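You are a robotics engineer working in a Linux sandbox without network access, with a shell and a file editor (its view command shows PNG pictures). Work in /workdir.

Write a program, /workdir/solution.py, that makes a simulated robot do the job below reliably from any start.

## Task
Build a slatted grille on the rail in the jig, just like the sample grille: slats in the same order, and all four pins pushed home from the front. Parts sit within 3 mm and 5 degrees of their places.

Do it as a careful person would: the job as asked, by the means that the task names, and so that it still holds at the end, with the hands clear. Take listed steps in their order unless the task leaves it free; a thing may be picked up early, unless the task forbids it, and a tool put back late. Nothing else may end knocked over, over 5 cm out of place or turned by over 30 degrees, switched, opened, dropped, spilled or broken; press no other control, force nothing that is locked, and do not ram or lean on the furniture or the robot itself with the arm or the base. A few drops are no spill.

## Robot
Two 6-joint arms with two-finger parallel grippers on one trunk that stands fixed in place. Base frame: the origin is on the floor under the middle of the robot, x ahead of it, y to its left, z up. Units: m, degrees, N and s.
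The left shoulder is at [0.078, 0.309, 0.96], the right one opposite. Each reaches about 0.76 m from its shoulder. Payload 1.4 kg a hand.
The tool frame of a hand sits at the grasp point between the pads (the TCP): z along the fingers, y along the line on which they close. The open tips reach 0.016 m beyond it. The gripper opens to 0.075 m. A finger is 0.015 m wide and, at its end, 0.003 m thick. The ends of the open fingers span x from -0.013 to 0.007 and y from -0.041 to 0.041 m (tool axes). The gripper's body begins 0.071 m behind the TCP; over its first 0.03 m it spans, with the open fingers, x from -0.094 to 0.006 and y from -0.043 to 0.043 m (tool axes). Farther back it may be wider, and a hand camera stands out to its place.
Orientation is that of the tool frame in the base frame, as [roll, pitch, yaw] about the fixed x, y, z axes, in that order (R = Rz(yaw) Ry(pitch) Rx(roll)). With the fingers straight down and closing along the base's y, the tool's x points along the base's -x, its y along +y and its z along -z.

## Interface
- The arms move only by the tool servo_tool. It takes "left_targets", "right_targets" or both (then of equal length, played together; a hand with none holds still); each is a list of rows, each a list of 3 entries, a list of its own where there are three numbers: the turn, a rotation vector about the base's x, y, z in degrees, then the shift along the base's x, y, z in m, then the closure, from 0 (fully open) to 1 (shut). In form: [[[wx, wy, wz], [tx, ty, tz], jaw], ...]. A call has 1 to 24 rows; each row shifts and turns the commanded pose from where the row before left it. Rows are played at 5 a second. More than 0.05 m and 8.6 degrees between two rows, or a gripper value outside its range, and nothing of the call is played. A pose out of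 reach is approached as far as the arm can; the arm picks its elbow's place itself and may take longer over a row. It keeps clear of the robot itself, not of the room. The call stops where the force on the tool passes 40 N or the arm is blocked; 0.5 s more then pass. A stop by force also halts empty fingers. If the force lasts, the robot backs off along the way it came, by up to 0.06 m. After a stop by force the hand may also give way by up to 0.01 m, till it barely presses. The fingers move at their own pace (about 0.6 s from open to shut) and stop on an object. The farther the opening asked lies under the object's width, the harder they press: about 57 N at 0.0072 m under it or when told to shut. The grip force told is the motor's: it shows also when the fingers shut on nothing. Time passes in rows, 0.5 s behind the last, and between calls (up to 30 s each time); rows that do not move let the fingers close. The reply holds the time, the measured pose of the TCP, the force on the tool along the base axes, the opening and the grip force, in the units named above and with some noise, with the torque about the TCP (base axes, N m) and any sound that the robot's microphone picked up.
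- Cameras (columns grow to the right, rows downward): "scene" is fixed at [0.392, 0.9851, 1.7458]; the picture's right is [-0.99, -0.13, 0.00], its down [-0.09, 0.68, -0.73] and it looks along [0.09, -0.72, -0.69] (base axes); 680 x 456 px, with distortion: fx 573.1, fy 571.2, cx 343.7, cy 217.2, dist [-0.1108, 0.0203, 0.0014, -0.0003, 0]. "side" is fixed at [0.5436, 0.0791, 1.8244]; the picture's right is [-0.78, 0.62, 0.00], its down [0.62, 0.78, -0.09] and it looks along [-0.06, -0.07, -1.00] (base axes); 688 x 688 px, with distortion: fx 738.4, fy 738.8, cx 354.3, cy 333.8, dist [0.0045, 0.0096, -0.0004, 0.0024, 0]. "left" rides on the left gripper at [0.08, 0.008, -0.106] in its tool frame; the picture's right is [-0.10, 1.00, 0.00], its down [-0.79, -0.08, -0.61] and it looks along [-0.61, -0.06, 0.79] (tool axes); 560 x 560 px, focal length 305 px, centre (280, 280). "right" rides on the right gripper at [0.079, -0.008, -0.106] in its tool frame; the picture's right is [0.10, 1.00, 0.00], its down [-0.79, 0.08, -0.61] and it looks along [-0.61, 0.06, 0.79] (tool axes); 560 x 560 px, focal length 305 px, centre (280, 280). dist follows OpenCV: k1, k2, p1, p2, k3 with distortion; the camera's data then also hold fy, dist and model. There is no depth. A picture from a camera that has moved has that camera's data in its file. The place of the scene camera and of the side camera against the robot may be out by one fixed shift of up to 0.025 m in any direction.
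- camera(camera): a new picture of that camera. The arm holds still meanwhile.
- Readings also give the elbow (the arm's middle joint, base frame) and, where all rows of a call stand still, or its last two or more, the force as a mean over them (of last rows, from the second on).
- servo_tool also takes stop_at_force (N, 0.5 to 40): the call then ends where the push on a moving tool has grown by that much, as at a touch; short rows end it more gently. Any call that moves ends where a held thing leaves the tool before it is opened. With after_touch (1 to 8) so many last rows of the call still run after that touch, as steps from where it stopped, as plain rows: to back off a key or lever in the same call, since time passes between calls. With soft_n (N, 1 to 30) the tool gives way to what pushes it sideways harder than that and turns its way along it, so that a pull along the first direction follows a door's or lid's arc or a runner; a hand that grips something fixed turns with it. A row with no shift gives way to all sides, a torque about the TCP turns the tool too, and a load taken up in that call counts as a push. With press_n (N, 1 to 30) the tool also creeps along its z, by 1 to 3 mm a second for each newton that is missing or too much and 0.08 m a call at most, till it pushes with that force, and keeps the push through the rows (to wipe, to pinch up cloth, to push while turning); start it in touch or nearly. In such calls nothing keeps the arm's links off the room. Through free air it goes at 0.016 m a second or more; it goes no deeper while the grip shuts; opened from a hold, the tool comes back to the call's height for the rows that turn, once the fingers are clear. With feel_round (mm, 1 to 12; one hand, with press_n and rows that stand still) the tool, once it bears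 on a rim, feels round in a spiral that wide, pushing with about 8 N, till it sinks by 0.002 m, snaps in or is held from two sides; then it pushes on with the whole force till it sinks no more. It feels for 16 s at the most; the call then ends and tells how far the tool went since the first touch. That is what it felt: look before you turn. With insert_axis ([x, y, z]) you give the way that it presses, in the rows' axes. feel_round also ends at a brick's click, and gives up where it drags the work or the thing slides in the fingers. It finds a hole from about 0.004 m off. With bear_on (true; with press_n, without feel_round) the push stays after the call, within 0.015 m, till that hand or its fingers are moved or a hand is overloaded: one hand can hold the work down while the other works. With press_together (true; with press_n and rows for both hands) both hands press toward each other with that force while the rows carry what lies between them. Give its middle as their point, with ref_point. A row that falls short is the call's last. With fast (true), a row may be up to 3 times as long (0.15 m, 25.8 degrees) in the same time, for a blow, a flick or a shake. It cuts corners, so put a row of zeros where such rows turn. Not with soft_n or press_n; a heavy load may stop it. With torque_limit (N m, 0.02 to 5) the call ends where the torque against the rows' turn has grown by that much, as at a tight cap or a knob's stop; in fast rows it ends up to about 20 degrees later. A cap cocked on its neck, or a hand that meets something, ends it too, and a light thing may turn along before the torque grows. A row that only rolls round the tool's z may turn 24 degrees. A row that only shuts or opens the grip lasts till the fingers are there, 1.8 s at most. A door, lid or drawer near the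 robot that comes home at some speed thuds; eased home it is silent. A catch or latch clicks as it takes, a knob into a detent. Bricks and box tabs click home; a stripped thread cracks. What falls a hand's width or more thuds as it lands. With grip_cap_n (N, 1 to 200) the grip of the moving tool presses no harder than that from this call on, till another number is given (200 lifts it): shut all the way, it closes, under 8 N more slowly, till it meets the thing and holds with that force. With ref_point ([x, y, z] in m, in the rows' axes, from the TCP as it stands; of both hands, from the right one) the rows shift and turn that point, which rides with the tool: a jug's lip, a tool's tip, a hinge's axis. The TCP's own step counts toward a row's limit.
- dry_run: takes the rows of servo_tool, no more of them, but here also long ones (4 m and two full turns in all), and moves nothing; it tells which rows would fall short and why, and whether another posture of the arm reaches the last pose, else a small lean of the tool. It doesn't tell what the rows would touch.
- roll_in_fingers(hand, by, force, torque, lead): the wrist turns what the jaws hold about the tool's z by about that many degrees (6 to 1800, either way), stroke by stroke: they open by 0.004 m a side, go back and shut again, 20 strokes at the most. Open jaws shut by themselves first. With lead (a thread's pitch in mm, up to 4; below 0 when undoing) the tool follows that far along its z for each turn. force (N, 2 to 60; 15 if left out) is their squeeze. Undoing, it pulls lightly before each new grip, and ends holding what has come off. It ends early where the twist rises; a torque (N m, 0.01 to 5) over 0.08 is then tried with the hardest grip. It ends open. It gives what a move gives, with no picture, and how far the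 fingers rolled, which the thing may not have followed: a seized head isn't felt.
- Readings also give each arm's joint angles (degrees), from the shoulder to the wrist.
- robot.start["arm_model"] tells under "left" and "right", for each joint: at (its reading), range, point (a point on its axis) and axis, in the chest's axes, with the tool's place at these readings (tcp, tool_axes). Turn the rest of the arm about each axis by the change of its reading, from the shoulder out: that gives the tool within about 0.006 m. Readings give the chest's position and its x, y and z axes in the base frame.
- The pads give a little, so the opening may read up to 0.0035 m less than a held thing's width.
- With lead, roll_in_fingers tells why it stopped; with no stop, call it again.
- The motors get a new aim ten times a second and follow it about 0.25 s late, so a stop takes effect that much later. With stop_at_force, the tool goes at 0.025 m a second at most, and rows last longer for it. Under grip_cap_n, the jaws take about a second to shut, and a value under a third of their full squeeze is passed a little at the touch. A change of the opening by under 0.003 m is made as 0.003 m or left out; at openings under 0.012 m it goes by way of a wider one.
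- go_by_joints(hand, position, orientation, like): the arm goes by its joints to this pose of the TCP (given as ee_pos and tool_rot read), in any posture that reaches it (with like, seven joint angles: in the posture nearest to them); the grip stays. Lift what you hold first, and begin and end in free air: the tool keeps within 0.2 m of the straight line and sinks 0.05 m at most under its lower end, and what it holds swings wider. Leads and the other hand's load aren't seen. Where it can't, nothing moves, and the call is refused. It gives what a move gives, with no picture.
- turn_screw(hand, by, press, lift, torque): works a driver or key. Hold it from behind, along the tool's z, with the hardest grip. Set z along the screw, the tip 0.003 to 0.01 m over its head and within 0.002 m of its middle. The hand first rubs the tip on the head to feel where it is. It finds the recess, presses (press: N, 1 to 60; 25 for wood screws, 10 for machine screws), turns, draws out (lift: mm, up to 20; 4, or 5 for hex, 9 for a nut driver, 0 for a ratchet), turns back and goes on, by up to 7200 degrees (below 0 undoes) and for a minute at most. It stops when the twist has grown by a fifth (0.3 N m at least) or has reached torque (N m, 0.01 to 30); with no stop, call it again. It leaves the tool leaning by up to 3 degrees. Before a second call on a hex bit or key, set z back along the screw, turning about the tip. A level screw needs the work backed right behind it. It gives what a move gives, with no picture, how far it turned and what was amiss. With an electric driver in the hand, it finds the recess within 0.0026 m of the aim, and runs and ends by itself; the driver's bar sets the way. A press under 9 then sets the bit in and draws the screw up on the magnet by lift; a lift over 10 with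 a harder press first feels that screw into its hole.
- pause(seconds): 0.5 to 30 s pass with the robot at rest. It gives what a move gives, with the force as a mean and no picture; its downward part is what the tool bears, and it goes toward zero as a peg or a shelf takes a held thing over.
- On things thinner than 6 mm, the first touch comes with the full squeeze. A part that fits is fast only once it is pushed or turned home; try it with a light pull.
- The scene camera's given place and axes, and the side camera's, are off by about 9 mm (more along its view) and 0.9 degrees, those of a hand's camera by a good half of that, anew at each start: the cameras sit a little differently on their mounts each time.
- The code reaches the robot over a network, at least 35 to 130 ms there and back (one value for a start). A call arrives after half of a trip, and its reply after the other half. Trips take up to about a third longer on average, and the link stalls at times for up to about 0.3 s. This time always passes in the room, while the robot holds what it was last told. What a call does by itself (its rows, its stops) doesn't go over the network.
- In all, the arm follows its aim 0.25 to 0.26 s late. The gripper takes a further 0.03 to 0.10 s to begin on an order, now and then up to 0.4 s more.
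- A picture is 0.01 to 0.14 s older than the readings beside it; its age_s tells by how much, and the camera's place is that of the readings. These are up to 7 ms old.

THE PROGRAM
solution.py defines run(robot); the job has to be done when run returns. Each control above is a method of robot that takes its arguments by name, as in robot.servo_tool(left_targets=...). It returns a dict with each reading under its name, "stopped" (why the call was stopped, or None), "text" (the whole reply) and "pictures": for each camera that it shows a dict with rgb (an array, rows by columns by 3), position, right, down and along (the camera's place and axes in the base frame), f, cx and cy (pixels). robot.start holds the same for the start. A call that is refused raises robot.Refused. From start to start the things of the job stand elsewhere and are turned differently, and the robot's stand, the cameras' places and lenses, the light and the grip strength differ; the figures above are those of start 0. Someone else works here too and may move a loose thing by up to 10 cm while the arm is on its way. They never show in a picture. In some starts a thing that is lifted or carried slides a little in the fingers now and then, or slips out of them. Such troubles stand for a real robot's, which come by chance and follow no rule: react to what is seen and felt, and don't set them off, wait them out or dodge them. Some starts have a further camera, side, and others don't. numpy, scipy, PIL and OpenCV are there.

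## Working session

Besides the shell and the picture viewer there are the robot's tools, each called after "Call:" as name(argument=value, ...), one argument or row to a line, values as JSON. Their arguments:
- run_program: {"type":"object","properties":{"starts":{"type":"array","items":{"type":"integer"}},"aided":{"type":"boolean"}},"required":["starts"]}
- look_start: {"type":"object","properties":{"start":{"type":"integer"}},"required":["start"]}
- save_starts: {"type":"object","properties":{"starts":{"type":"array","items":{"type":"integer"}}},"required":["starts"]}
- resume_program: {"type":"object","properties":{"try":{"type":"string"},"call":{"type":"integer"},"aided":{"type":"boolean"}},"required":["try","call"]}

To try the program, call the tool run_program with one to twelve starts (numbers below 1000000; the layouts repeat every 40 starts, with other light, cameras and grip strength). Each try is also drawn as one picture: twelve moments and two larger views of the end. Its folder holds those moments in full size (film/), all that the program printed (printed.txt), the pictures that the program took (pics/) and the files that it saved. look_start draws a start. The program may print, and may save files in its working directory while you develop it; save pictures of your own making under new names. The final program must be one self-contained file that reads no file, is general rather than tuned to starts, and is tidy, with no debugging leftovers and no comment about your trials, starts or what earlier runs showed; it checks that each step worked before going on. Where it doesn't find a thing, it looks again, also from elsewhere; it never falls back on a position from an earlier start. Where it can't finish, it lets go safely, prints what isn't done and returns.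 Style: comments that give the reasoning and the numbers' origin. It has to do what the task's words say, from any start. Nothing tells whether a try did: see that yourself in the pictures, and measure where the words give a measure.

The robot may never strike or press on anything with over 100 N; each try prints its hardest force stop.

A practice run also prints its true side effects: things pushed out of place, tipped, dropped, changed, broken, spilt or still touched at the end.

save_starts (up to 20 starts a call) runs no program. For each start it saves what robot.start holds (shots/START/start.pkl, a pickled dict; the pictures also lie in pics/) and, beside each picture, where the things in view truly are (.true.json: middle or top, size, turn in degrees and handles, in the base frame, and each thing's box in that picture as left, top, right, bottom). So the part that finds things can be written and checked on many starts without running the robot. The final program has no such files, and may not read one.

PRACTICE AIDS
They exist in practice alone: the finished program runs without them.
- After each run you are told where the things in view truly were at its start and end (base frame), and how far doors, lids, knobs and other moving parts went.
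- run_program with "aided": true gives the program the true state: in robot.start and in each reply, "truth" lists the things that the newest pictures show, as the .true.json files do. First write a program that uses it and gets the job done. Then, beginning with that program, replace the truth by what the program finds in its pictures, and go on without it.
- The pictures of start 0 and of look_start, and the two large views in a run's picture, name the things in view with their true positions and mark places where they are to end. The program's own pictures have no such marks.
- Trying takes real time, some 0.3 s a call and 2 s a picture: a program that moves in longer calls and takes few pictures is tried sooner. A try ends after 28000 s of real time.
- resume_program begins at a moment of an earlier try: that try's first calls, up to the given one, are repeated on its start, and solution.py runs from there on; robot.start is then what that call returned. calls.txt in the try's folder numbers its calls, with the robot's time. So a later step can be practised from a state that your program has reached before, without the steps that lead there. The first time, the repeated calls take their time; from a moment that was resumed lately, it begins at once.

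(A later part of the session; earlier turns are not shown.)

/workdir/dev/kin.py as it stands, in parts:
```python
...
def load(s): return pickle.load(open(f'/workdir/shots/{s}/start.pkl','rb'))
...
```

View /workdir/dev/a.png

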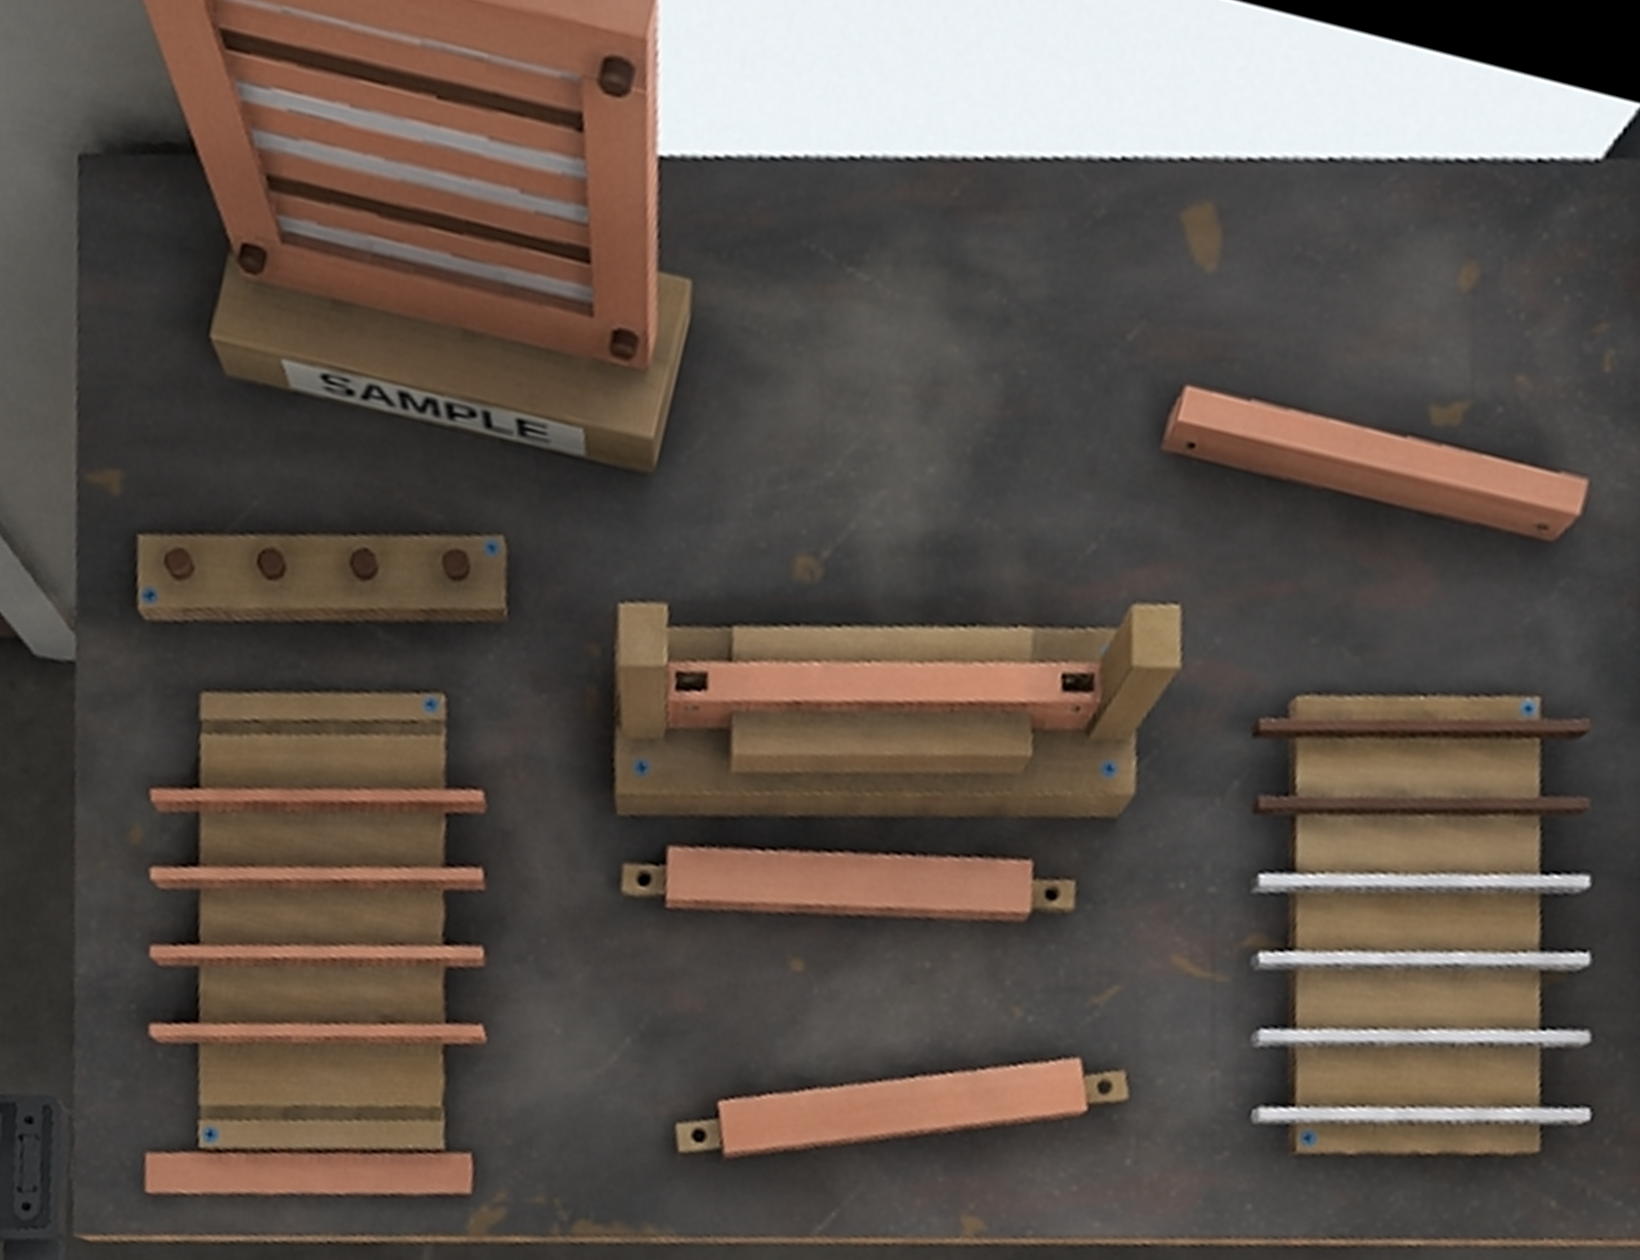

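```bash
cd /workdir; mkdir -p src; cat > src/00_head.py <<'E'
"""Builds the slatted grille on the rail in the jig."""
import itertools

import cv2
import numpy as np
from scipy.spatial import ConvexHull

MM = 0.001
DEG = np.pi / 180
HANDS = ("left", "right")
X, Y, Z = np.eye(3)
E
cat > src/10_geom.py <<'E'


# ----------------------------------------------------------------------------
# Poses: 4 x 4 matrices. A twist is (shift, rotation vector) in the pose's own axes.
# ----------------------------------------------------------------------------

def norm(v):
    return float(np.sqrt(np.dot(v, v)))


def unit(v):
    v = np.asarray(v, float)
    return v / np.maximum(np.linalg.norm(v, axis=-1, keepdims=True), 1e-12)


def skew(v):
    return np.array([[0, -v[2], v[1]], [v[2], 0, -v[0]], [-v[1], v[0], 0]])


def rot(vector):
    return cv2.Rodrigues(np.array(vector, float))[0]


def rotvec(matrix):
    sine = np.array([matrix[2, 1] - matrix[1, 2], matrix[0, 2] - matrix[2, 0],
                     matrix[1, 0] - matrix[0, 1]]) / 2
    if np.trace(matrix) > 2.999:  # OpenCV rounds very small turns to zero
        return sine
    return cv2.Rodrigues(np.ascontiguousarray(matrix))[0].ravel()


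def pose(position=(0, 0, 0), rotation=None):
    T = np.eye(4)
    T[:3, 3] = position
    if rotation is not None:
        T[:3, :3] = rotation
    return T


def inv(T):
    return pose(-T[:3, 3] @ T[:3, :3], T[:3, :3].T)


def at(T, points):
    """Points given in the frame T, in the frame that T is given in."""
    return np.asarray(points, float) @ T[:3, :3].T + T[:3, 3]


def nudged(T, twist):
    return T @ pose(twist[:3], rot(twist[3:]))


def twist_between(A, B):
    D = inv(A) @ B
    return np.r_[D[:3, 3], rotvec(D[:3, :3])]


def adjoint(T):
    """Takes a twist in the axes of T to the frame that T is given in."""
    A = np.zeros((6, 6))
    A[:3, :3] = A[3:, 3:] = T[:3, :3]
    A[:3, 3:] = skew(T[:3, 3]) @ T[:3, :3]
    return A


def shifted(T, shift):
    return pose(shift) @ T


def turned(T, vector, about=None):
    """T turned by a rotation vector (outer axes) about a point, by default its own origin."""
    about = T[:3, 3] if about is None else np.asarray(about, float)
    return pose(about, rot(vector)) @ pose(-about) @ T
E
cat > src/20_shape.py <<'E'


# ----------------------------------------------------------------------------
# Shapes: convex solids, which hide and collide, and the edges that a camera sees
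# ----------------------------------------------------------------------------

ANY, BEECH, PINE, WHITE, WALNUT, BLUE, HOLE, ROBOT = range(8)


class Shape:
    """Built in millimetres, kept in metres."""

    STEP = 1.5 * MM  # edge samples: about 3 px apart at a hand camera's working distance

    def __init__(self):
        self.solids = []  # (corners, face planes, material)
        self.lines = []   # (start, end, two face normals, rounding, material, inner material)

    def hull(self, corners, material):
        corners = np.array(corners, float) * MM
        planes = np.unique(ConvexHull(corners).equations.round(7), axis=0)
        self.solids.append((corners, planes, material))
        return self

    def line(self, a, b, n1, n2, material, rounding=0.0, inner=-1):
        self.lines.append(np.r_[np.multiply(a, MM), np.multiply(b, MM), n1, n2, rounding * MM,
                                material, inner])

    def prism(self, outline, z, material, rounding):
        """An anticlockwise outline in x and y, drawn out along z."""
        low, high = (np.c_[outline, np.full(len(outline), h)] for h in z)
        side = unit(np.cross(np.roll(low, -1, 0) - low, Z))
        for i in range(len(low)):
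            j = (i + 1) % len(low)
            self.line(low[i], low[j], side[i], -Z, material, rounding)
            self.line(high[i], high[j], side[i], Z, material, rounding)
            self.line(low[i], high[i], side[i], side[i - 1], material, rounding * (len(low) == 4))
        return self.hull(np.r_[low, high], material)

    def box(self, x, y, z, material, rounding=0.0):
        (x0, x1), (y0, y1), z = (sorted(v) if np.ndim(v) else (-v, v) for v in (x, y, z))
        return self.prism([(x0, y0), (x1, y0), (x1, y1), (x0, y1)], z, material, rounding)

    def rod(self, radius, z, material, rounding=0.0):
        return self.prism(ring(radius, 16), z, material, rounding)

    def patch(self, centre, u, v, outline, material, inner):
        """A hole or screw head in the face whose normal is u x v."""
        points = np.asarray(centre, float) + np.asarray(outline) @ np.array([u, v])
        face = np.cross(u, v)
        for a, b in zip(points, np.roll(points, -1, 0)):
            self.line(a, b, face, unit(np.cross(face, b - a)), material, 0, inner)
        return self

    def done(self):
        self.lines = np.array(self.lines).reshape(-1, 15)
        length = np.linalg.norm(self.lines[:, 3:6] - self.lines[:, :3], axis=1)
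        count = np.maximum(1, (length / self.STEP).astype(int))
        self.line_of = np.repeat(np.arange(len(count)), count)
        self.rank = np.arange(count.sum()) - np.repeat(np.cumsum(count) - count, count)
        self.part = (self.rank + 0.5) / count[self.line_of]
        self.rank -= count[self.line_of] // 2
        ends = self.lines[self.line_of]
        self.points = ends[:, :3] + self.part[:, None] * (ends[:, 3:6] - ends[:, :3])
        self.corners = np.vstack([solid[0] for solid in self.solids])
        return self


def ring(radius, sides):
    """A polygon whose sides' middles lie on the circle."""
    angle = np.arange(sides) * 2 * np.pi / sides
    return radius / np.cos(np.pi / sides) * np.c_[np.cos(angle), np.sin(angle)]


def oblong(u, v):
    return np.array([(-u, -v), (u, -v), (u, v), (-u, v)])
E
cat > dev/dims.py <<'E'
# parametric models for the offline measurement (mm)
D0=dict(rail_l=100,rail_t=9,rail_h=32,mort_y=87,mort_w=8,mort_t=5,hole_y=87,hole_z=12,hole_r=3.1,rb=.3,rp=.5,rs=.7,
 jb_x=40,jb_y=125,jb_z=40,post_x=13,post_y0=100.5,post_y1=122.5,post_z=137,cl_x0=9.3,cl_x1=27,cl_y=70,cl_z=58,js_x=28,js_y=112,js_r=3.5,
 rk_x=112,rk_y=60,rk_z=12,rk_w=3.6,rks_x=106,rks_y=54,rks_r=3.5,pb_x=18,pb_y=90,pb_z=16,pbs_x=12,pbs_y=84,
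 pin_r=6.5,pin_h=8,pin_rr=1,sh_r=3,st_l=89.5,st_w=13,st_t=9,tn_y0=-7.5,tn_y1=7.5,tn_t=4.5,tn_l=111.5,gr_y=5,gr_t=3.5,sh_z=101.5,sh_y=0,sth_r=3.3,
 sl_l=81,sl_t=3,sl_wide=10,sl_nar=6.5,sb_x=40,sb_y=110,sb_z=40,sm_z=40)
def models(S,D):
    g=type('D',(),D); X,Y,Z=S.X,S.Y,S.Z; Sh=S.Shape; B,P=S.BEECH,S.PINE
    def rail(s,z0,up):
        s.box(g.rail_t,g.rail_l,(z0,z0+g.rail_h),B,g.rb); zf=z0+g.rail_h*(up>0)
        for k in(1,-1):
            s.patch((0,k*g.mort_y,zf),X,up*Y,S.oblong(g.mort_t,g.mort_w),B,S.HOLE)
            for f in(1,-1): s.patch((f*g.rail_t,k*g.hole_y,zf-up*g.hole_z),f*Y,Z,S.ring(g.hole_r,10),B,S.HOLE)
        return s
    M={}
    s=rail(Sh(),g.jb_z,1).box(g.jb_x,g.jb_y,(0,g.jb_z),P,g.rp)
    for k in(1,-1):
        s.box(g.post_x,(k*g.post_y0,k*g.post_y1),(g.jb_z,g.post_z),P,g.rp).box((k*g.cl_x0,k*g.cl_x1),g.cl_y,(g.jb_z,g.cl_z),P,g.rp)
        for f in(1,-1): s.patch((f*g.js_x,k*g.js_y,g.jb_z),X,Y,S.ring(g.js_r,8),P,S.BLUE)
    M['jig']=s.done()
    s=Sh().box(g.rk_x,g.rk_y,(0,8),P,g.rp); e=[-g.rk_x]+[x+d for x in range(-95,96,38) for d in(-g.rk_w,g.rk_w)]+[g.rk_x]
    for a,b in zip(e[::2],e[1::2]): s.box((a,b),g.rk_y,(8,g.rk_z),P,g.rp)
    for k in(1,-1): s.patch((-k*g.rks_x,k*g.rks_y,g.rk_z),X,Y,S.ring(g.rks_r,8),P,S.BLUE)
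    M['rack']=s.done()
    s=Sh().box(g.pb_x,g.pb_y,(0,g.pb_z),P,g.rp)
    for k in(1,-1): s.patch((-k*g.pbs_x,k*g.pbs_y,g.pb_z),X,Y,S.ring(g.rks_r,8),P,S.BLUE)
    M['block']=s.done()
    M['pin']=Sh().rod(g.pin_r,(13-g.pin_h,13),S.WALNUT,g.pin_rr).rod(g.sh_r,(-13,13-g.pin_h),S.WALNUT).done()
    s=Sh().box(g.st_t,(-g.st_w,g.gr_y),g.st_l,B,g.rb)
    for k in(1,-1):
        s.box((k*g.gr_t,k*g.st_t),(g.gr_y,g.st_w),g.st_l,B,g.rb).box(g.tn_t,(g.tn_y0,g.tn_y1),(k*g.st_l,k*g.tn_l),P,g.rp)
        for f in(1,-1): s.patch((f*g.tn_t,g.sh_y,k*g.sh_z),f*Y,Z,S.ring(g.sth_r,10),P,S.HOLE)
    M['stile']=s.done()
    for n,m,h in(('beech',B,g.sl_wide),('white',S.WHITE,g.sl_nar),('walnut',S.WALNUT,g.sl_nar)): M[n]=Sh().box(g.sl_t,g.sl_l,h,m,g.rs).done()
    s=Sh().box(g.sb_x,g.sb_y,(0,g.sb_z),P,g.rp); z=g.sm_z+g.rail_h; z2=z+2*g.st_l
    s.box(g.rail_t,g.rail_l,(g.sm_z,z),B,g.rb).box(g.rail_t,g.rail_l,(z2,z2+g.rail_h),B,g.rb)
    for k in(1,-1): s.box(g.rail_t,(k*(g.rail_l-2*g.st_w),k*g.rail_l),(z,z2),B,g.rb)
    s.hull([(a*3,b*80,c) for a in(1,-1) for b in(1,-1) for c in(z,z2)],S.ANY)
    M['sample']=s.done()
    M['rail']=rail(Sh(),-g.rail_h/2,-1).done()
    return M
E
cat > src/40_vision.py <<'E'


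# ----------------------------------------------------------------------------
# Pictures: where a shape's edges should be, and where the picture has them
# ----------------------------------------------------------------------------

def ramp(value, zero, one):
    return np.clip((value - zero) / (one - zero), 0, 1)


class Picture:
    """A hand camera's picture (a plain pinhole), with how well each pixel suits each material."""

    def __init__(self, data):
        self.f = data["f"]
        self.centre = np.array([data["cx"], data["cy"]]) - 0.5  # pixel centres at whole numbers
        raw = np.asarray(data["rgb"], np.float32)
        self.size = np.array(raw.shape[1::-1])
        self.rgb = cv2.GaussianBlur(raw, (0, 0), 0.6)
        self.soft = cv2.GaussianBlur(raw, (0, 0), 1.0)
        self.suits = self.classify(self.soft)

    @staticmethod
    def classify(rgb):
        """Ratios of the channels hardly change with the light. In the plane of log(R/G) and
        log(G/B), beech and walnut lie at about 35 degrees and the fixtures' pine at 65."""
        r, g, b = np.moveaxis(np.log(rgb + 4), -1, 0)
        hue = np.degrees(np.arctan2(g - b, r - g))
        chroma = np.hypot(g - b, r - g)
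        light = rgb.max(-1)
        wood = np.maximum(ramp(chroma, 0.2, 0.36), ramp(light, 225, 250) * ramp(chroma, 0.03, 0.12))
        red = wood * ramp(hue, 0, 15) * ramp(hue, 56, 46)
        suits = np.ones((8,) + hue.shape, np.float32)
        suits[BEECH] = np.maximum(red, wood * ramp(light, 245, 254)) * ramp(light, 25, 60)
        suits[PINE] = wood * ramp(hue, 44, 54) * ramp(hue, 100, 85)
        suits[WHITE] = ramp(chroma, 0.3, 0.17) * ramp(light, 55, 100)
        suits[WALNUT] = wood * ramp(hue, 0, 15) * ramp(hue, 60, 50) * ramp(light, 200, 130)
        suits[BLUE] = ramp(b - r, 0.0, 0.25)
        suits[ROBOT] = ramp(chroma, 0.45, 0.25)
        return suits

    def project(self, points):
        return points[..., :2] / np.maximum(points[..., 2:], 1e-4) * self.f + self.centre

    def rays(self, pixels):
        return np.c_[(pixels - self.centre) / self.f, np.ones(len(pixels))]

    def holds(self, pixels, margin=0):
        return np.all((pixels >= margin) & (pixels <= self.size - 1 - margin), axis=-1)

    def suit(self, material, pixels):
        u, v = np.moveaxis(np.clip(np.rint(pixels), 0, self.size - 1).astype(int), -1, 0)
        return self.suits[material, v, u]


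def cast(picture, scene, pixels):
    """Depth, material, face normal and number of the nearest shape behind each pixel.
    The scene is a list of (shape, pose in the camera's frame)."""
    rays = picture.rays(pixels)
    depth = np.full(len(rays), np.inf)
    material, owner = np.zeros(len(rays), int), np.full(len(rays), -1)
    normal = np.zeros((len(rays), 3))
    u, v = pixels.T

    def within(points, among):
        if points[:, 2].max() < 0.01:
            return among[:0]
        if points[:, 2].min() < 0.01:
            return among
        seen = picture.project(points)
        (u0, v0), (u1, v1) = seen.min(0), seen.max(0)
        return among[(u[among] >= u0) & (u[among] <= u1) & (v[among] >= v0) & (v[among] <= v1)]

    for number, (shape, T) in enumerate(scene):
        near = within(at(T, shape.corners), np.arange(len(rays)))
        for corners, planes, stuff in shape.solids if len(near) else ():
            i = within(at(T, corners), near)
            if not len(i):
                continue
            faces = planes[:, :3] @ T[:3, :3].T
            slope = rays[i] @ faces.T
            reach = (faces @ T[:3, 3] - planes[:, 3]) / np.where(slope == 0, 1e-12, slope)
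            enter = np.where(slope < 0, reach, -np.inf)
            face, first = enter.argmax(1), enter.max(1)
            hit = (first < np.where(slope >= 0, reach, np.inf).min(1)) & (first > 0) & (first < depth[i])
            i = i[hit]
            depth[i], material[i], normal[i], owner[i] = first[hit], stuff, faces[face[hit]], number
    return depth, material, normal, owner


class Edges:
    """Samples along those edges of a scene that the camera should see."""

    SPACING = 4.0  # px between samples, about the width of the strip that each one averages
    PEAKS = 4      # colour steps kept for each sample

    def __init__(self, picture, scene, wanted):
        self.picture = picture
        parts = [self.sample(number, *scene[number]) for number in wanted]
        (self.owner, self.index, self.line, self.local, place, self.pixel, self.across, lines,
         inward) = map(np.concatenate, zip(*parts))
        own, inner = lines[:, 13].astype(int), lines[:, 14].astype(int)
        offsets = (0, -1.5, 1.5, -4, 4)
        depth, stuff, normal, _ = (a.reshape((5, -1) + a.shape[1:]) for a in cast(
            picture, scene, np.vstack([self.pixel + k * self.across for k in offsets])))
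        open_view = depth[0] > place[:, 2] - 2 * MM
        beside_robot = ((stuff == ROBOT) & (depth < place[:, 2])).any(0) & (own != ROBOT)
        self.sides = stuff[1:3].T.copy()
        patch = inner >= 0
        self.sides[patch] = np.where(inward[:, None], np.c_[own, inner], np.c_[inner, own])[patch]
        self.crease = self.sides[:, 0] == self.sides[:, 1]
        flush = self.crease & (np.sum(normal[1] * normal[2], 1) > 0.8)
        self.keep(open_view & ~flush & ~beside_robot & (self.sides == own[:, None]).any(1))

    def keep(self, mask):
        for name, value in vars(self).items():
            if isinstance(value, np.ndarray):
                setattr(self, name, value[mask])

    def sample(self, number, shape, T):
        picture, eye = self.picture, inv(T)[:3, 3]
        place = at(T, shape.points)
        i = np.flatnonzero((place[:, 2] > 0.03) & picture.holds(picture.project(place), 3))
        lines = shape.lines[shape.line_of[i]]
        way = unit(lines[:, 3:6] - lines[:, :3])
        along = picture.project(place[i] + way @ T[:3, :3].T * shape.STEP) - picture.project(place[i])
        stride = np.clip(np.rint(self.SPACING / (np.linalg.norm(along, axis=1) + 1e-6)), 1, 999)
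        sight = unit(eye - shape.points[i])
        face1, face2 = np.sum(sight * lines[:, 6:9], 1), np.sum(sight * lines[:, 9:12], 1)
        facing = np.where(lines[:, 14] >= 0, face1 > 0.3, np.maximum(face1, face2) > 0)
        use = facing & (shape.rank[i] % stride == 0)
        i, lines, way, along, sight, face1, face2 = (
            a[use] for a in (i, lines, way, along, sight, face1, face2))
        # A rounded edge shows a little inside the sharp corner: as an outline where the line
        # of sight grazes the rounding, as a crease at the rounding's middle.
        corner = lines[:, 6:9] + lines[:, 9:12]
        graze = unit(np.cross(sight, way))
        graze *= np.sign(np.sum(graze * corner, 1))[:, None]
        outline = (np.minimum(face1, face2) < 0)[:, None]
        local = shape.points[i] + lines[:, 12:13] * (np.where(outline, graze, unit(corner)) - corner)
        place = at(T, local)
        pixel = picture.project(place)
        across = unit(along[:, ::-1] * (1, -1))
        inward = np.sum((picture.project(at(T, local + MM * lines[:, 9:12])) - pixel) * across, 1) > 0
        return (np.full(len(i), number), i, number * 1000 + shape.line_of[i], local, place, pixel,
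                across, lines, inward)

    def search(self, reach):
        """Finds the colour steps within reach (px) across each sample. Sets their distances
        from the sample and how much each looks like the edge that is looked for (0 to 1)."""
        picture = self.picture
        reach = np.broadcast_to(reach, len(self.pixel))
        half = int(np.ceil(reach.max(initial=1))) + 3
        steps = np.arange(-half, half + 0.1, 0.5)
        spots = self.pixel[:, None] + steps[:, None] * self.across[:, None]
        if not len(spots):
            self.found = self.merit = np.zeros((0, self.PEAKS))
            return self
        along = (self.across[:, ::-1] * (1, -1))[:, None]
        strip = np.mean([cv2.remap(picture.rgb, (spots + k * along).astype(np.float32), None,
                                   cv2.INTER_LINEAR, borderMode=cv2.BORDER_REPLICATE)
                         for k in (-1.2, 0, 1.2)], 0)
        change = np.linalg.norm(np.roll(strip, -2, 1) - np.roll(strip, 2, 1), axis=2)
        before, after = np.roll(change, 1, 1), np.roll(change, -1, 1)
        contrast = change / (np.linalg.norm(strip, axis=2) + 40)
        suit = (0.2 + 0.8 * picture.suit(self.sides[:, :1], np.roll(spots, 4, 1))) \
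            * (0.2 + 0.8 * picture.suit(self.sides[:, 1:], np.roll(spots, -4, 1)))
        peak = (change > before) & (change >= after) & (np.abs(steps) <= reach[:, None])
        merit = peak * picture.holds(spots, 2) * suit * np.sqrt(ramp(contrast, 0.035, 0.3))
        best = np.argsort(-merit, 1)[:, :self.PEAKS]
        middle = steps + 0.25 * (after - before) / np.maximum(2 * change - before - after, 1e-6)
        self.found, self.merit = (np.take_along_axis(a, best, 1) for a in (middle, merit))
        return self

    def moved(self, scene):
        """How far each sample has moved across its edge with the scene's present poses (px),
        and the derivative of that by a twist of the camera."""
        place = np.empty_like(self.local)
        for number in np.unique(self.owner):
            mine = self.owner == number
            place[mine] = at(scene[number][1], self.local[mine])
        offset = np.sum((self.picture.project(place) - self.pixel) * self.across, 1)
        depth = np.maximum(place[:, 2:], 0.01)
        pull = np.c_[self.across, -np.sum(self.across * place[:, :2] / depth, 1)] * self.picture.f / depth
        return offset, -np.c_[pull, np.cross(place, pull)]

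    def match(self, offset, spread):
        """Each sample's distance to its likeliest colour step, and the trust in that pairing."""
        gap = self.found - offset[:, None]
        odds = self.merit * np.exp(-0.5 * (gap / np.reshape(spread, (-1, 1))) ** 2)
        best = odds.argmax(1)[:, None]
        gap, top = (np.take_along_axis(a, best, 1)[:, 0] for a in (gap, odds))
        return gap, top / (odds.sum(1) + 0.15)
E
cat > dev/lib.py <<'E'
import glob,types,numpy as np,cv2,pickle
np.set_printoptions(precision=4,suppress=True,linewidth=170)
def source(): return ''.join(open(f).read() for f in sorted(glob.glob('/workdir/src/*.py')))
open('/tmp/sol_dev.py','w').write(source())
S=types.ModuleType('S'); exec(compile(source(),'/tmp/sol_dev.py','exec'),S.__dict__)
def overlay(rgb,E,offset=None,gap=None,trust=None,sc=2,flip=True):
    im=cv2.resize(np.ascontiguousarray(rgb[:,:,::-1]),None,fx=sc,fy=sc,interpolation=cv2.INTER_CUBIC)
    p=E.pixel+(0 if offset is None else offset[:,None]*E.across)
    for i,u in enumerate(p):
        c=(0,255,255) if trust is None else ((0,255,0) if trust[i]>.4 else (255,0,255))
        cv2.circle(im,tuple((((u+.5)*sc-.5)*16).round().astype(int)),12,c,-1,cv2.LINE_AA,4)
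    return np.ascontiguousarray(im[::-1,::-1]) if flip else im
def tile(ims,cols,out='/workdir/dev/a.png'):
    ims=list(ims)
    while len(ims)%cols: ims.append(np.zeros_like(ims[0]))
    cv2.imwrite(out,np.vstack([np.hstack(ims[i:i+cols]) for i in range(0,len(ims),cols)]))
E
cat > src/25_parts.py <<'E'


def finger_shape(side):
    """A finger in the tool frame of the shut hand: a wedge with its flat back to the camera.
    The outline of that back, (y, z) below, was triangulated from open and shut pictures."""
    outline = [(1.3, 8.9), (6.1, -19.3), (22.9, -59.1), (23.1, -67.2)]
    far = [-3.5, -32, -88, -96]
    shape = Shape()
    for (y0, z0), (y1, z1), x0, x1 in zip(outline, outline[1:], far, far[1:]):
        shape.hull([(x, side * w, z) for y, z, back in ((y0, z0, x0), (y1, z1, x1))
                    for x in (8, back) for w in (0, y)], ROBOT)
        if z1 > -60:
            shape.line((8, side * y0, z0), (8, side * y1, z1), X, side * Y, ROBOT)
    return shape.hull(itertools.product((8, -96), (-side * 38, side * 24), (-66, -78)), ROBOT).done()


FINGERS = {side: finger_shape(side) for side in (1, -1)}
PALM = Shape().hull(itertools.product((8, -96), (-44, 44), (-72, -96)), ROBOT).done()
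E
cat > dev/fit1.py <<'E'
from lib import *
import dims,time,sys
from scipy.spatial.transform import Rotation as Rot
M=dims.models(S,dims.D0)
def world(o,truth):
    P=lambda x,y,z=0,yaw=0:S.pose(o+[x,y,z],S.rot([0,0,np.radians(yaw)]))
    W=[('jig',P(.19,0)),('rack',P(.095,.27)),('rack',P(.095,-.27)),('block',P(.265,.27)),('sample',P(.385,.19,0,-12))]
    W+=[('pin',P(.265,.2025+.045*i,.017)) for i in range(4)]
    for t in truth:
        n=t['name'];c=np.array(t['centre'])
        if 'slat' in n: W.append((n.split()[0],S.pose([c[0],c[1],.748+(.01 if 'beech' in n else .0065)])))
        if 'stile' in n: W.append(('stile',S.pose(c,S.rot([0,0,np.radians(t['yaw'])])@np.array([S.Z,S.X,S.Y]).T)))
        if 'rail' in n: W.append(('rail',S.pose(c,S.rot([0,0,np.radians(t['yaw']+90)]))))
    return W
def campose(c):
    R=Rot.from_matrix(np.array([c['right'],c['down'],c['along']]).T).as_matrix(); return S.pose(c['position'],R)
def toolpose(r,h): return S.pose(r[h+'_ee_pos'],Rot.from_euler('xyz',r[h+'_tool_rot'],degrees=True).as_matrix())
def grip(l):
    h=l['cam'];T=S.inv(campose(l['pic']))@toolpose(l['read'],h);w=l['read'][h+'_gripper_width']
    return [(S.PALM,T)]+[(S.FINGERS[k],T@S.pose([d,k*(w/2+e),d])) for k in(1,-1) for d,e in((.002,.003),(.002,-.003))]
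def scene(W,C,l,M=M): return [(M[n],S.inv(C)@T) for n,T in W]+grip(l)
def coarse(pic,W,C,l):
    g=np.mgrid[0:560:5,0:560:5].reshape(2,-1).T.astype(float)
    sc=scene(W,C,l)
    d,m,n,o=S.cast(pic,sc[:len(W)],g); blocked=(S.cast(pic,sc[len(W):],g)[3]>=0).reshape(112,112)
    m=m.reshape(112,112);tot=0
    for k in(S.BEECH,S.PINE):
        obs=(pic.suits[k][::5,::5].T-.4)*~blocked
        tot=tot+cv2.matchTemplate(np.pad(obs,12).astype('f'),(m==k).astype('f'),cv2.TM_CCORR)
    s=(np.array(np.unravel_index(tot.argmax(),tot.shape))-12)*5
    c=g[(m.ravel()>0)&~blocked.ravel()].mean(0)
    a,b=S.unit(pic.rays(np.array([c,c+s])))
    return S.nudged(C,np.r_[0,0,0,np.cross(b,a)])
def refine(pic,W,C,l,plan,M=M,skip=()):
    C0=C
    for reach,spreads in plan:
        sc=scene(W,C,l,M);E=S.Edges(pic,sc,[i for i in range(len(W)) if W[i][0] not in skip]).search(reach)
        for sp in spreads:
            off,J=E.moved(scene(W,C,l,M));gap,tr=E.match(off,sp);w=tr/sp**2/5
            Pi=np.diag(1/np.r_[[.015]*3,[.06]*3]**2)
            dx=np.linalg.solve(J.T@(J*w[:,None])+Pi,J.T@(w*gap)-Pi@S.twist_between(C0,C));C=S.nudged(C,dx)
    off,J=E.moved(scene(W,C,l,M));gap,tr=E.match(off,1.)
    return C,E,off,gap,tr
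if __name__=='__main__':
  out={};ims=[]
  for s in(2,17,25):
    L=pickle.load(open(f'/workdir/runs/005_start{s}/log.pkl','rb'));o=(L['o']*200).round()/200;W=world(o,L['start']['truth']);V=[]
    for i,l in enumerate(L['log'][:50]):
        t=time.time();pic=S.Picture(l['pic']);C0=campose(l['pic']);C=coarse(pic,W,C0,l)
        C,E,off,gap,tr=refine(pic,W,C,l,[(25,[14,12,10,8]),(16,[8,6,5,4]),(8,[4,3,2,2]),(4,[1.5,1.2,1,1])],skip=('sample',))
        d=S.twist_between(C0,C);print(f'{i}:{(tr>.4).mean():.2f}',end=' ')
        V.append(C)
        if s==2 and i in(8,14,33,36): ims.append(overlay(l['pic']['rgb'],*refine(pic,W,C,l,[(4,[])])[1:],sc=1.7))
    print(time.time()-t);out[s]=(W,V)
  pickle.dump(out,open('fit1.pkl','wb'));tile(ims,2)
E
cd dev; python3 fit1.py
```

```text
Traceback (most recent call last):
  File "/workdir/dev/fit1.py", line 1, in <module>
    from lib import *
  File "/workdir/dev/lib.py", line 5, in <module>
    S=types.ModuleType('S'); exec(compile(source(),'/tmp/sol_dev.py','exec'),S.__dict__)
                             ~~~~^^^^^^^^^^^^^^^^^^^^^^^^^^^^^^^^^^^^^^^^^^^^^^^^^^^^^^^
  File "/tmp/sol_dev.py", line 177, in <module>
    FINGERS = {side: finger_shape(side) for side in (1, -1)}
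                     ~~~~~~~~~~~~^^^^^^
  File "/tmp/sol_dev.py", line 174, in finger_shape
    return shape.hull(itertools.product((8, -96), (-side * 38, side * 24), (-66, -78)), ROBOT).done()
           ~~~~~~~~~~^^^^^^^^^^^^^^^^^^^^^^^^^^^^^^^^^^^^^^^^^^^^^^^^^^^^^^^^^^^^^^^^^^^^^^^^^
  File "/tmp/sol_dev.py", line 104, in hull
    corners = np.array(corners, float) * MM
              ~~~~~~~~^^^^^^^^^^^^^^^^
TypeError: float() argument must be a string or a real number, not 'itertools.product'
```

View /workdir/dev/a.png

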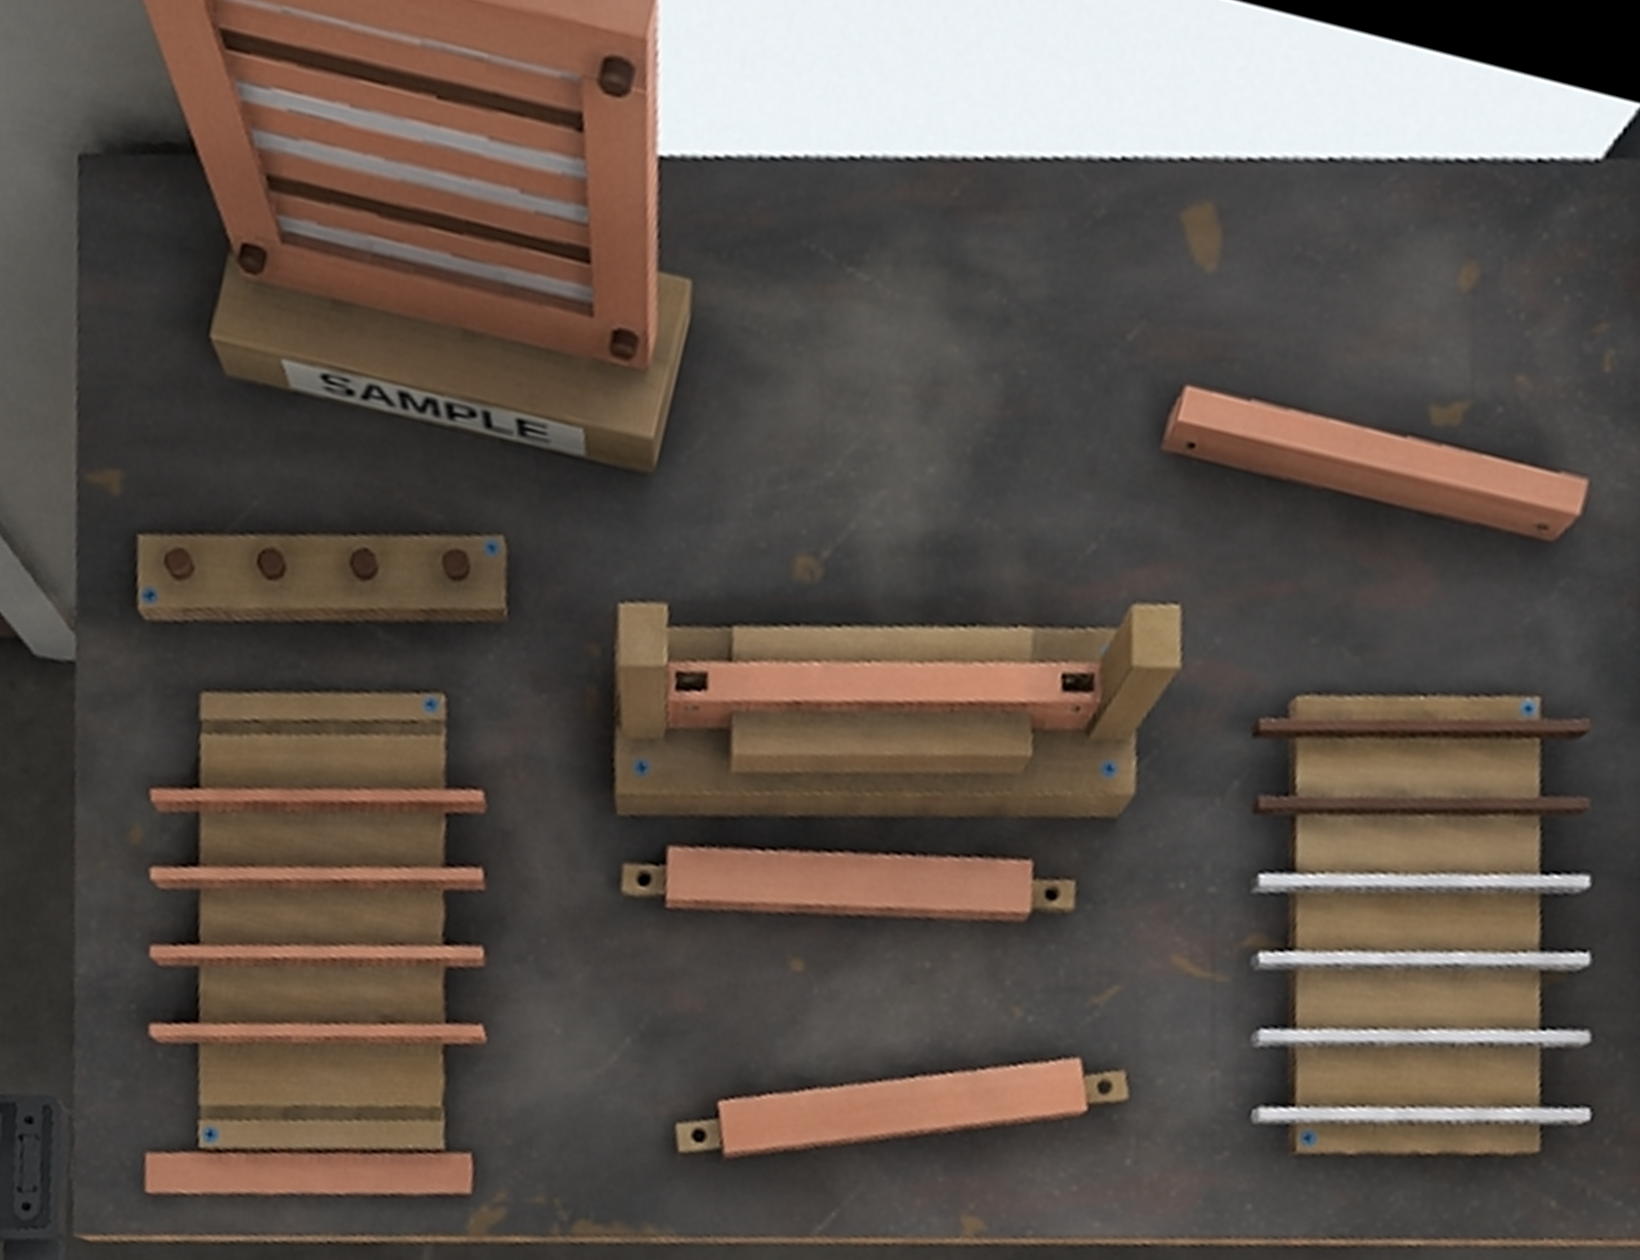

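```bash
cd /workdir; sed -i 's/corners = np.array(corners, float) \* MM/corners = np.array(list(corners), float) * MM/' src/20_shape.py; cd dev; rm a.png; python3 fit1.py
```

```text
0:0.90 1:0.88 2:0.88 3:0.80 4:0.82 5:0.84 6:0.82 7:0.81 8:0.84 9:0.83 10:0.85 11:0.87 12:0.85 13:0.91 14:0.75 15:0.67 16:0.82 17:0.88 18:0.80 19:0.86 20:0.88 21:0.83 22:0.88 23:0.87 24:0.89 25:0.97 26:0.97 27:0.97 28:0.78 29:0.88 30:0.81 31:0.31 32:0.84 33:0.85 34:0.82 35:0.78 36:0.85 37:0.87 38:0.80 39:0.87 40:0.76 41:0.82 42:0.76 43:0.83 44:0.77 45:0.85 46:0.85 47:0.33 48:0.85 49:0.77 0.16797232627868652
0:0.83 1:0.85 2:0.88 3:0.81 4:0.83 5:0.84 6:0.83 7:0.79 8:0.83 9:0.84 10:0.84 11:0.84 12:0.82 13:0.87 14:0.75 15:0.74 16:0.81 17:0.83 18:0.80 19:0.79 20:0.85 21:0.81 22:0.86 23:0.85 24:0.88 25:0.92 26:0.92 27:0.93 28:0.74 29:0.90 30:0.79 31:0.83 32:0.84 33:0.83 34:0.84 35:0.84 36:0.79 37:0.86 38:0.76 39:0.82 40:0.80 41:0.80 42:0.76 43:0.85 44:0.84 45:0.86 46:0.78 47:0.77 48:0.78 49:0.73 0.14793038368225098
0:0.85 1:0.82 2:0.83 3:0.80 4:0.78 5:0.83 6:0.79 7:0.78 8:0.81 9:0.81 10:0.81 11:0.82 12:0.73 13:0.70 14:0.85 15:0.79 16:0.80 17:0.82 18:0.80 19:0.83 20:0.81 21:0.57 22:0.89 23:0.84 24:0.88 25:0.92 26:0.91 27:0.92 28:0.80 29:0.81 30:0.85 31:0.83 32:0.82 33:0.86 34:0.79 35:0.85 36:0.82 37:0.86 38:0.81 39:0.79 40:0.84 41:0.85 42:0.35 43:0.57 44:0.79 45:0.74 46:0.33 47:0.85 48:0.81 49:0.23 0.2040402889251709
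```

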